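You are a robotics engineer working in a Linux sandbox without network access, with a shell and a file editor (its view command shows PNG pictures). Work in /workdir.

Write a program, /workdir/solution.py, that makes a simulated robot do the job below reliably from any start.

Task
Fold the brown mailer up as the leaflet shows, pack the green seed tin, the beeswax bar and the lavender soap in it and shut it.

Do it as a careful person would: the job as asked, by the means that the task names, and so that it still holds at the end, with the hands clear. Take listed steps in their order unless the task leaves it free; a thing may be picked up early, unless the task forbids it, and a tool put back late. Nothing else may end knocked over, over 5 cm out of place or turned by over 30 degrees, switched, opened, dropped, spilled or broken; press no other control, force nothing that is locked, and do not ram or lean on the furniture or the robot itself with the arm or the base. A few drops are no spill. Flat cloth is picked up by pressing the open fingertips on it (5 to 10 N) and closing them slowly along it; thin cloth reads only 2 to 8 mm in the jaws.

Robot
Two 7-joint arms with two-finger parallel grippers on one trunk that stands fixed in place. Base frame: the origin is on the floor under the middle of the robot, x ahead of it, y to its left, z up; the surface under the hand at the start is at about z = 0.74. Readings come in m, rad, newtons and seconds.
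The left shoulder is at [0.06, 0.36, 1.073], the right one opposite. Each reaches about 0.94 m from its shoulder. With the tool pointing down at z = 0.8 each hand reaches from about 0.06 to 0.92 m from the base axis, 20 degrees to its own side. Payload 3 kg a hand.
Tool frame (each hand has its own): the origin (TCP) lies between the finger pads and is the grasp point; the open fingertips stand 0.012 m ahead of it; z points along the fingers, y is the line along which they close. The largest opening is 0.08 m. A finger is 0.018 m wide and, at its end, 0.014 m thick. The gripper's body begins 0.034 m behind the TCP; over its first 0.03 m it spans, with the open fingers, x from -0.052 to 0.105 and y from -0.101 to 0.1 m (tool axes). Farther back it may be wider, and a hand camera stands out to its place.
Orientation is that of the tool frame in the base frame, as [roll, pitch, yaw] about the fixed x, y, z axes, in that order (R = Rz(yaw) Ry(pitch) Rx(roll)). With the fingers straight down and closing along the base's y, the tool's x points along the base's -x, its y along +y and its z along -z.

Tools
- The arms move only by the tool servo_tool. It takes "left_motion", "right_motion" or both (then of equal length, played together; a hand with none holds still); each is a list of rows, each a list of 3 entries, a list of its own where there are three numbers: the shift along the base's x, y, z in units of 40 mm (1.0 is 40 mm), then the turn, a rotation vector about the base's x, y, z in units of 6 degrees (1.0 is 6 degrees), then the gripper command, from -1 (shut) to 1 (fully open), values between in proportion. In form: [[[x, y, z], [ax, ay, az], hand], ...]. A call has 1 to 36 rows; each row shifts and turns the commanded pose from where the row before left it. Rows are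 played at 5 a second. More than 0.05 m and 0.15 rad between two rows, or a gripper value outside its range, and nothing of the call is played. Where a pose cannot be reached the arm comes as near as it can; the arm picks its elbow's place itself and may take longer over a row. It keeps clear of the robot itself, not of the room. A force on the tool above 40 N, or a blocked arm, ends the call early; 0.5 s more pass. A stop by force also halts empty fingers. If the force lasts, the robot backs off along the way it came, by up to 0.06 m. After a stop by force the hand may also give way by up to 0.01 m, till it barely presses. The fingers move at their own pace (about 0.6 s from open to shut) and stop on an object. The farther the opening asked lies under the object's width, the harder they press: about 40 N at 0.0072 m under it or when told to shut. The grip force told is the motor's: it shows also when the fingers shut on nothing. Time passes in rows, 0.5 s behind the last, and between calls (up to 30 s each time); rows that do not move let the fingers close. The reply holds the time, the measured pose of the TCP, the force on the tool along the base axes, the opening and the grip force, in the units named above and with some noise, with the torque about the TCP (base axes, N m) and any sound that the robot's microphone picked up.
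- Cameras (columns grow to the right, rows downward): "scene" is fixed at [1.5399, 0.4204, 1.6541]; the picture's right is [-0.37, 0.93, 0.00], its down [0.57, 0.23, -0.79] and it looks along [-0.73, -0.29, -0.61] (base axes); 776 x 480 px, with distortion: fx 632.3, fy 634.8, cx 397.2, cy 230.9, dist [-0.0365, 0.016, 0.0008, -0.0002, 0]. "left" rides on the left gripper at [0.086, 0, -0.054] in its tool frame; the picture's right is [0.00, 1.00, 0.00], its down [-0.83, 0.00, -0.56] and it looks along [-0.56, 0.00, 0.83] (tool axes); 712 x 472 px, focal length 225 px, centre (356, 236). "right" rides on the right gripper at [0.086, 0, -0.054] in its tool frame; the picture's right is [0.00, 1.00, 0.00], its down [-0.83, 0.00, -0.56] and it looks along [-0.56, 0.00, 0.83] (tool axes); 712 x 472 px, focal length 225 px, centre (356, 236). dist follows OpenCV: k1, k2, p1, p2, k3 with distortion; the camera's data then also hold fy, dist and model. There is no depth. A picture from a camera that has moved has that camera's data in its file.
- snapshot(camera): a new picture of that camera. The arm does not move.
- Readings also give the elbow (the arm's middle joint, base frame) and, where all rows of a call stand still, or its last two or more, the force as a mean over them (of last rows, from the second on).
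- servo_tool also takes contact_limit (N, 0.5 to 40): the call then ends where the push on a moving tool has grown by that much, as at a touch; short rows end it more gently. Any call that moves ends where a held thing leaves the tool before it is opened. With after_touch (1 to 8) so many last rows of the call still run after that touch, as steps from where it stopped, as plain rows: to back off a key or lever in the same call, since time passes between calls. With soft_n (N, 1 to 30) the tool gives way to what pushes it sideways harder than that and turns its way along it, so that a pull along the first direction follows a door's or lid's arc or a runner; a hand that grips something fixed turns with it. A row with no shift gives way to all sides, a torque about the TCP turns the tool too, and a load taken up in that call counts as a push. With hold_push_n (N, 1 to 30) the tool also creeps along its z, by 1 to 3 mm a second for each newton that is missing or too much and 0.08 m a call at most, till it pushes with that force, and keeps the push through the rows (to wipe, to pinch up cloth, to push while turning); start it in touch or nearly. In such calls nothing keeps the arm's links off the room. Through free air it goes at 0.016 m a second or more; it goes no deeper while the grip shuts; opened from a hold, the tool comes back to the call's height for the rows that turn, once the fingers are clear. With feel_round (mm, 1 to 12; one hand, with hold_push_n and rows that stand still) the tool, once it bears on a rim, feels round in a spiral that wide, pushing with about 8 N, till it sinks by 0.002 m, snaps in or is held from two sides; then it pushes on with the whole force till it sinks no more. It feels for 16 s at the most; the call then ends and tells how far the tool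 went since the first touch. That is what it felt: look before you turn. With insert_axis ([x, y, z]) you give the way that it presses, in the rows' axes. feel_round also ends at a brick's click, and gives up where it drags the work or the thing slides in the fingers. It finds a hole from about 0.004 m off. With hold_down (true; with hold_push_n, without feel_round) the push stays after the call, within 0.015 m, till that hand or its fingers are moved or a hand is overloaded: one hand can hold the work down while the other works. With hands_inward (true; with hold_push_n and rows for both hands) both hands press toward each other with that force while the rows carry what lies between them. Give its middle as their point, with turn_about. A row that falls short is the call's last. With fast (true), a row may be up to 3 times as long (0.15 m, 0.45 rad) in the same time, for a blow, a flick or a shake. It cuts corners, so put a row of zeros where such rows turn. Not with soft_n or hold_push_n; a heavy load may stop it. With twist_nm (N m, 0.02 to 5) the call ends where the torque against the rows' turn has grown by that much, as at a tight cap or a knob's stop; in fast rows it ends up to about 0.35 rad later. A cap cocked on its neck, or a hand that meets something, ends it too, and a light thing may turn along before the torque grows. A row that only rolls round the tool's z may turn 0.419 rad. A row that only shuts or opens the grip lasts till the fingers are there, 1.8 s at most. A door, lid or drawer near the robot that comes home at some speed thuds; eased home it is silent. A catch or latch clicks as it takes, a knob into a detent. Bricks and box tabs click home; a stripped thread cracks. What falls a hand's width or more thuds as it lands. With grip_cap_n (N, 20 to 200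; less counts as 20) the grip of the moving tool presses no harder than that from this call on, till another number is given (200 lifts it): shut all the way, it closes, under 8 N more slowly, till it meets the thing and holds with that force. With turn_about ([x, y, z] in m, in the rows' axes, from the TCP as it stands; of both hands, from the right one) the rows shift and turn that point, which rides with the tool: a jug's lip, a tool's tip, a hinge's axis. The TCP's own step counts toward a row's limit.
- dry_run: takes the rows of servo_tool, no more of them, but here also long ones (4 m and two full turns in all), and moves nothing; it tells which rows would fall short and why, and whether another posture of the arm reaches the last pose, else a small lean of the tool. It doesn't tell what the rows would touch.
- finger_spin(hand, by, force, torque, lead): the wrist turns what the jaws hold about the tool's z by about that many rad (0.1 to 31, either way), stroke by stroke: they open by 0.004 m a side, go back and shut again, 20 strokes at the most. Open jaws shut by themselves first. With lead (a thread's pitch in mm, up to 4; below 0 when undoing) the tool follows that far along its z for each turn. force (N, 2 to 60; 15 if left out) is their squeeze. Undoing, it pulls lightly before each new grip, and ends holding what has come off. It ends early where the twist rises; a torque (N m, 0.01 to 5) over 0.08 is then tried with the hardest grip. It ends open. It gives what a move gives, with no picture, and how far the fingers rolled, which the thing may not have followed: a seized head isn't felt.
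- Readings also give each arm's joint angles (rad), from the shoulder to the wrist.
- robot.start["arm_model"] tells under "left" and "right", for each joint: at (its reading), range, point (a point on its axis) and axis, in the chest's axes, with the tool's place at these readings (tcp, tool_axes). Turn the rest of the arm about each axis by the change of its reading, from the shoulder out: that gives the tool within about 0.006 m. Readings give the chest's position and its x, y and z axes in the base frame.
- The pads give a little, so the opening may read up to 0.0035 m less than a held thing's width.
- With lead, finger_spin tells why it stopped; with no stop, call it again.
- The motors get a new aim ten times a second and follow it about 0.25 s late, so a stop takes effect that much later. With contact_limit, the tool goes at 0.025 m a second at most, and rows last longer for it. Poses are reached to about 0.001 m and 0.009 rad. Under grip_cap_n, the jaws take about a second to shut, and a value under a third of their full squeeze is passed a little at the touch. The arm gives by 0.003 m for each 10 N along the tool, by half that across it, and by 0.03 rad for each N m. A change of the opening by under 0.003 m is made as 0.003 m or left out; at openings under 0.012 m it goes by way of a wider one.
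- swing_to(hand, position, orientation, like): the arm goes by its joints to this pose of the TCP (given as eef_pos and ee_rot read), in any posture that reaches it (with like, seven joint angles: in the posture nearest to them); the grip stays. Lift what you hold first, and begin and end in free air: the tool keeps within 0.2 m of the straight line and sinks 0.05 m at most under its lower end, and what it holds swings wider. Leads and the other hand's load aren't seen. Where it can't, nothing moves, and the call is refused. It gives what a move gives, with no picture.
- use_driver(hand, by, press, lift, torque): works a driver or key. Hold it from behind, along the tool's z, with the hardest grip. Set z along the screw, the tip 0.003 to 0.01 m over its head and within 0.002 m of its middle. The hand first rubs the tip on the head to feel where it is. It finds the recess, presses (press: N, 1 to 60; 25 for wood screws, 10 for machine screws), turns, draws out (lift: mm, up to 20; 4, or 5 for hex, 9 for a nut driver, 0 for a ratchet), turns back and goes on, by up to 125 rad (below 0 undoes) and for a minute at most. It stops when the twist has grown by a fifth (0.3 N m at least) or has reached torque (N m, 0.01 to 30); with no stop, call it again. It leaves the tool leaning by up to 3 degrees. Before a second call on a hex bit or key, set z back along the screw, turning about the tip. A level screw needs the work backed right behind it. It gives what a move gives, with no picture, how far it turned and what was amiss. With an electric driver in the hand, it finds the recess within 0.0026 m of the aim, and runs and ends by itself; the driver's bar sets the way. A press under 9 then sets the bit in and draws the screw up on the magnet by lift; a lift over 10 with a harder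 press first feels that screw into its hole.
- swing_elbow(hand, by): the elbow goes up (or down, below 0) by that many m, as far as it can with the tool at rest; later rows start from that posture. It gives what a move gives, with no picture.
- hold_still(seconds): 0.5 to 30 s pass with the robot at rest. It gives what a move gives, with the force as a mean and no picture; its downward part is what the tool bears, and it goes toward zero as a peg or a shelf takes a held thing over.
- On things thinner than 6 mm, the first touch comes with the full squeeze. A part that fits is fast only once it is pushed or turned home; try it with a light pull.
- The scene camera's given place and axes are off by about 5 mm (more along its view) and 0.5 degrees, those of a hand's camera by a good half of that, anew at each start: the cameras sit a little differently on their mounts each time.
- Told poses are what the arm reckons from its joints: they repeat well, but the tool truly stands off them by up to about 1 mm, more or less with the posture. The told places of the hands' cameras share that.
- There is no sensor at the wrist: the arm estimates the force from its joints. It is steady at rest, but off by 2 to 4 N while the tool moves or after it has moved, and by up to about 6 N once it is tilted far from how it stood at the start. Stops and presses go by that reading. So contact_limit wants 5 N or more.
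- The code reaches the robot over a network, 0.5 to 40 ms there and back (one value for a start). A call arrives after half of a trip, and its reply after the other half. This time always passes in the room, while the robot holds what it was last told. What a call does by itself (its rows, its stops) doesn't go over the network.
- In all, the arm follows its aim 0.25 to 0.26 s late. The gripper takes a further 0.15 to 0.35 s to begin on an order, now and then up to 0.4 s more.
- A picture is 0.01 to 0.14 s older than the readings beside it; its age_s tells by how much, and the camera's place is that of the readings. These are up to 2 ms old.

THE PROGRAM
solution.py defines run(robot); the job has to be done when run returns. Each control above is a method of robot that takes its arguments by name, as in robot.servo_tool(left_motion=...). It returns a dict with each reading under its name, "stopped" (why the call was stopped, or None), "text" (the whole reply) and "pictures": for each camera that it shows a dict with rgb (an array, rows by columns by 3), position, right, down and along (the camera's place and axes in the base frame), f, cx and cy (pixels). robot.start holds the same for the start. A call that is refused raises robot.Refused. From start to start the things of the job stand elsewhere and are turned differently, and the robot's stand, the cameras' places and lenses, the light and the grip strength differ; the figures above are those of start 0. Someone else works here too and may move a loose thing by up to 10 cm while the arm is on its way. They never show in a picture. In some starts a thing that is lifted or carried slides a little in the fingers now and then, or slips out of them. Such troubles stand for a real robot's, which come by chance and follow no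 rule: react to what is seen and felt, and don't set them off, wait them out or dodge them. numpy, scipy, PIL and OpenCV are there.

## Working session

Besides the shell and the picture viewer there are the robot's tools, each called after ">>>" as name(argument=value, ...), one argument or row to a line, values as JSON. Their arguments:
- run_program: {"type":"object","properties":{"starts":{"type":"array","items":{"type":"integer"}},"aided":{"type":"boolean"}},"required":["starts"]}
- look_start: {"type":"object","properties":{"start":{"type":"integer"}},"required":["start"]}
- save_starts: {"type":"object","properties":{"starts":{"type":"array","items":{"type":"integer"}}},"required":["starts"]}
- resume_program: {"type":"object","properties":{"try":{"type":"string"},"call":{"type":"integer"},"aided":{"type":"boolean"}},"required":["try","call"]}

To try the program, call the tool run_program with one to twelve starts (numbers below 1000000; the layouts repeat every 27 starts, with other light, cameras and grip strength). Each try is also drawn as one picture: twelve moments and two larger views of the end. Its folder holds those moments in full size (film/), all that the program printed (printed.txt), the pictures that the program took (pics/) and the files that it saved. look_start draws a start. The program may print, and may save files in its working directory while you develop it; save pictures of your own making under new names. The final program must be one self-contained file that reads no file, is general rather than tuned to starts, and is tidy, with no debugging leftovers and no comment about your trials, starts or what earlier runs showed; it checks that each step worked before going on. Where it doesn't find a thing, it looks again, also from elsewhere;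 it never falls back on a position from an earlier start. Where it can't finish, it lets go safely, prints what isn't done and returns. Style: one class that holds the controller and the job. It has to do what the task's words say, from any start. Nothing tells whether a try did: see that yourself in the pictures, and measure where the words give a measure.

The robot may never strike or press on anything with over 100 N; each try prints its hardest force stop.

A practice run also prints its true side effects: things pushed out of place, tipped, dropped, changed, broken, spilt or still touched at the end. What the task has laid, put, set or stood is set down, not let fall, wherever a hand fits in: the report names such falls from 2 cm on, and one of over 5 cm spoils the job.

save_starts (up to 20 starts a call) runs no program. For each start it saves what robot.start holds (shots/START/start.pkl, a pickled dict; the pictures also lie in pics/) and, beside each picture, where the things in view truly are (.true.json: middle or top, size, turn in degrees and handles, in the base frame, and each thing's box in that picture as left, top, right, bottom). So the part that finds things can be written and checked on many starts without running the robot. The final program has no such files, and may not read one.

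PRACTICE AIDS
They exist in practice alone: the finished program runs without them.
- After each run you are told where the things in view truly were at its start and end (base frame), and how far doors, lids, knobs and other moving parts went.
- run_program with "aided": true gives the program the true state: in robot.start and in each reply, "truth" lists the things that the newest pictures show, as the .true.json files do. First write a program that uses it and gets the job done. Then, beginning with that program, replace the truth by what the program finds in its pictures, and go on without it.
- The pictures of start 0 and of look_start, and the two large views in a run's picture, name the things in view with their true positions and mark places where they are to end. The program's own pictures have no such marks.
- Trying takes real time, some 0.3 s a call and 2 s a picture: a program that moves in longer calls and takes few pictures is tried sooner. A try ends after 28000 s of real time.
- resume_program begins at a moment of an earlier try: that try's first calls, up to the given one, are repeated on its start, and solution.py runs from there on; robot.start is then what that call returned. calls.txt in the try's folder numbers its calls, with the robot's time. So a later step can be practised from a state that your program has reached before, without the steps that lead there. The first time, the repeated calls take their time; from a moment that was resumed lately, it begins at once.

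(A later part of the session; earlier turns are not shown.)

View /workdir/runs/108_start345/film.png

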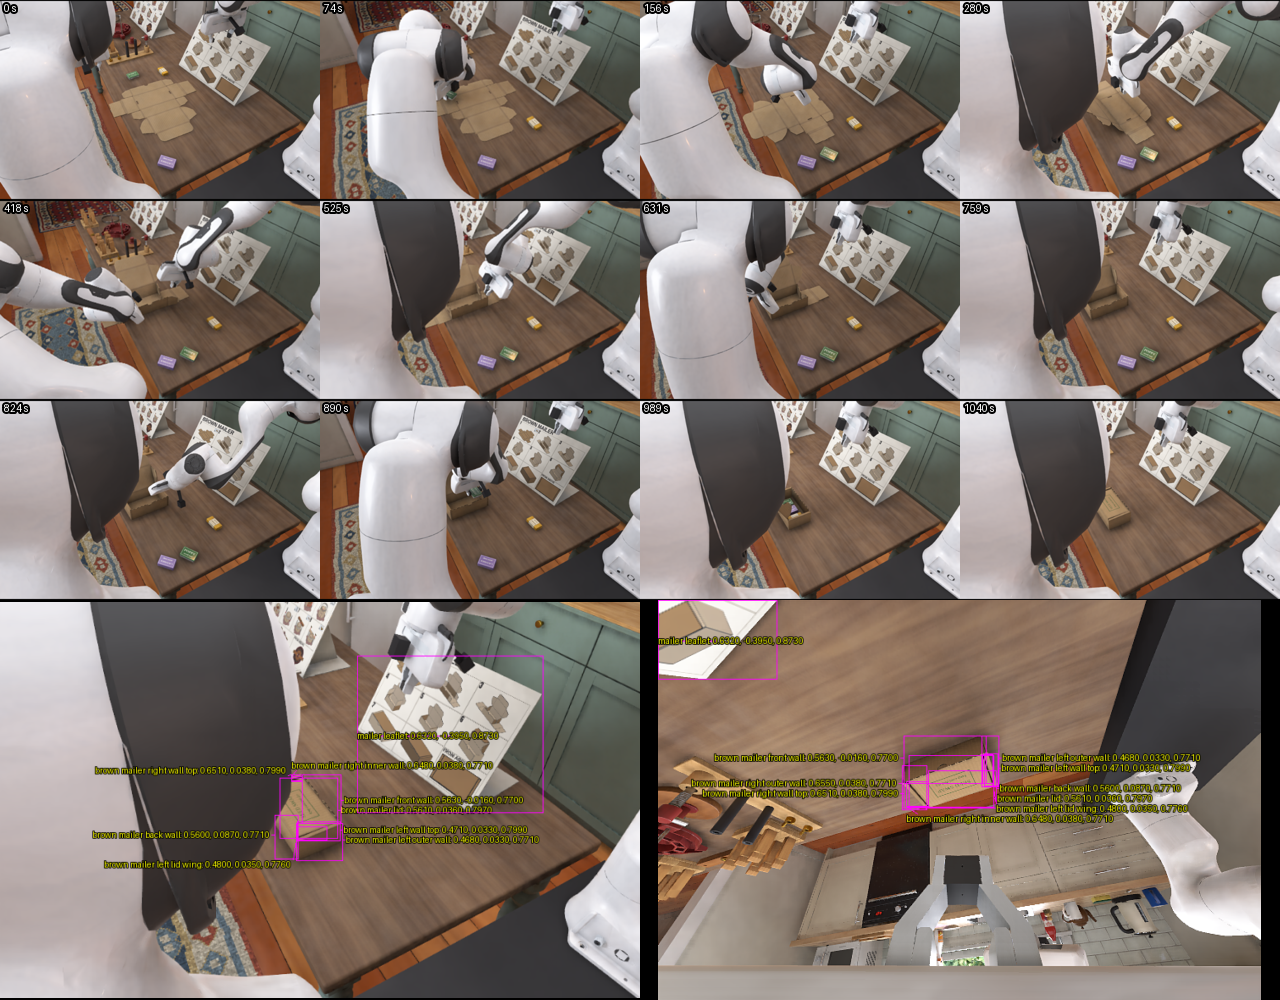

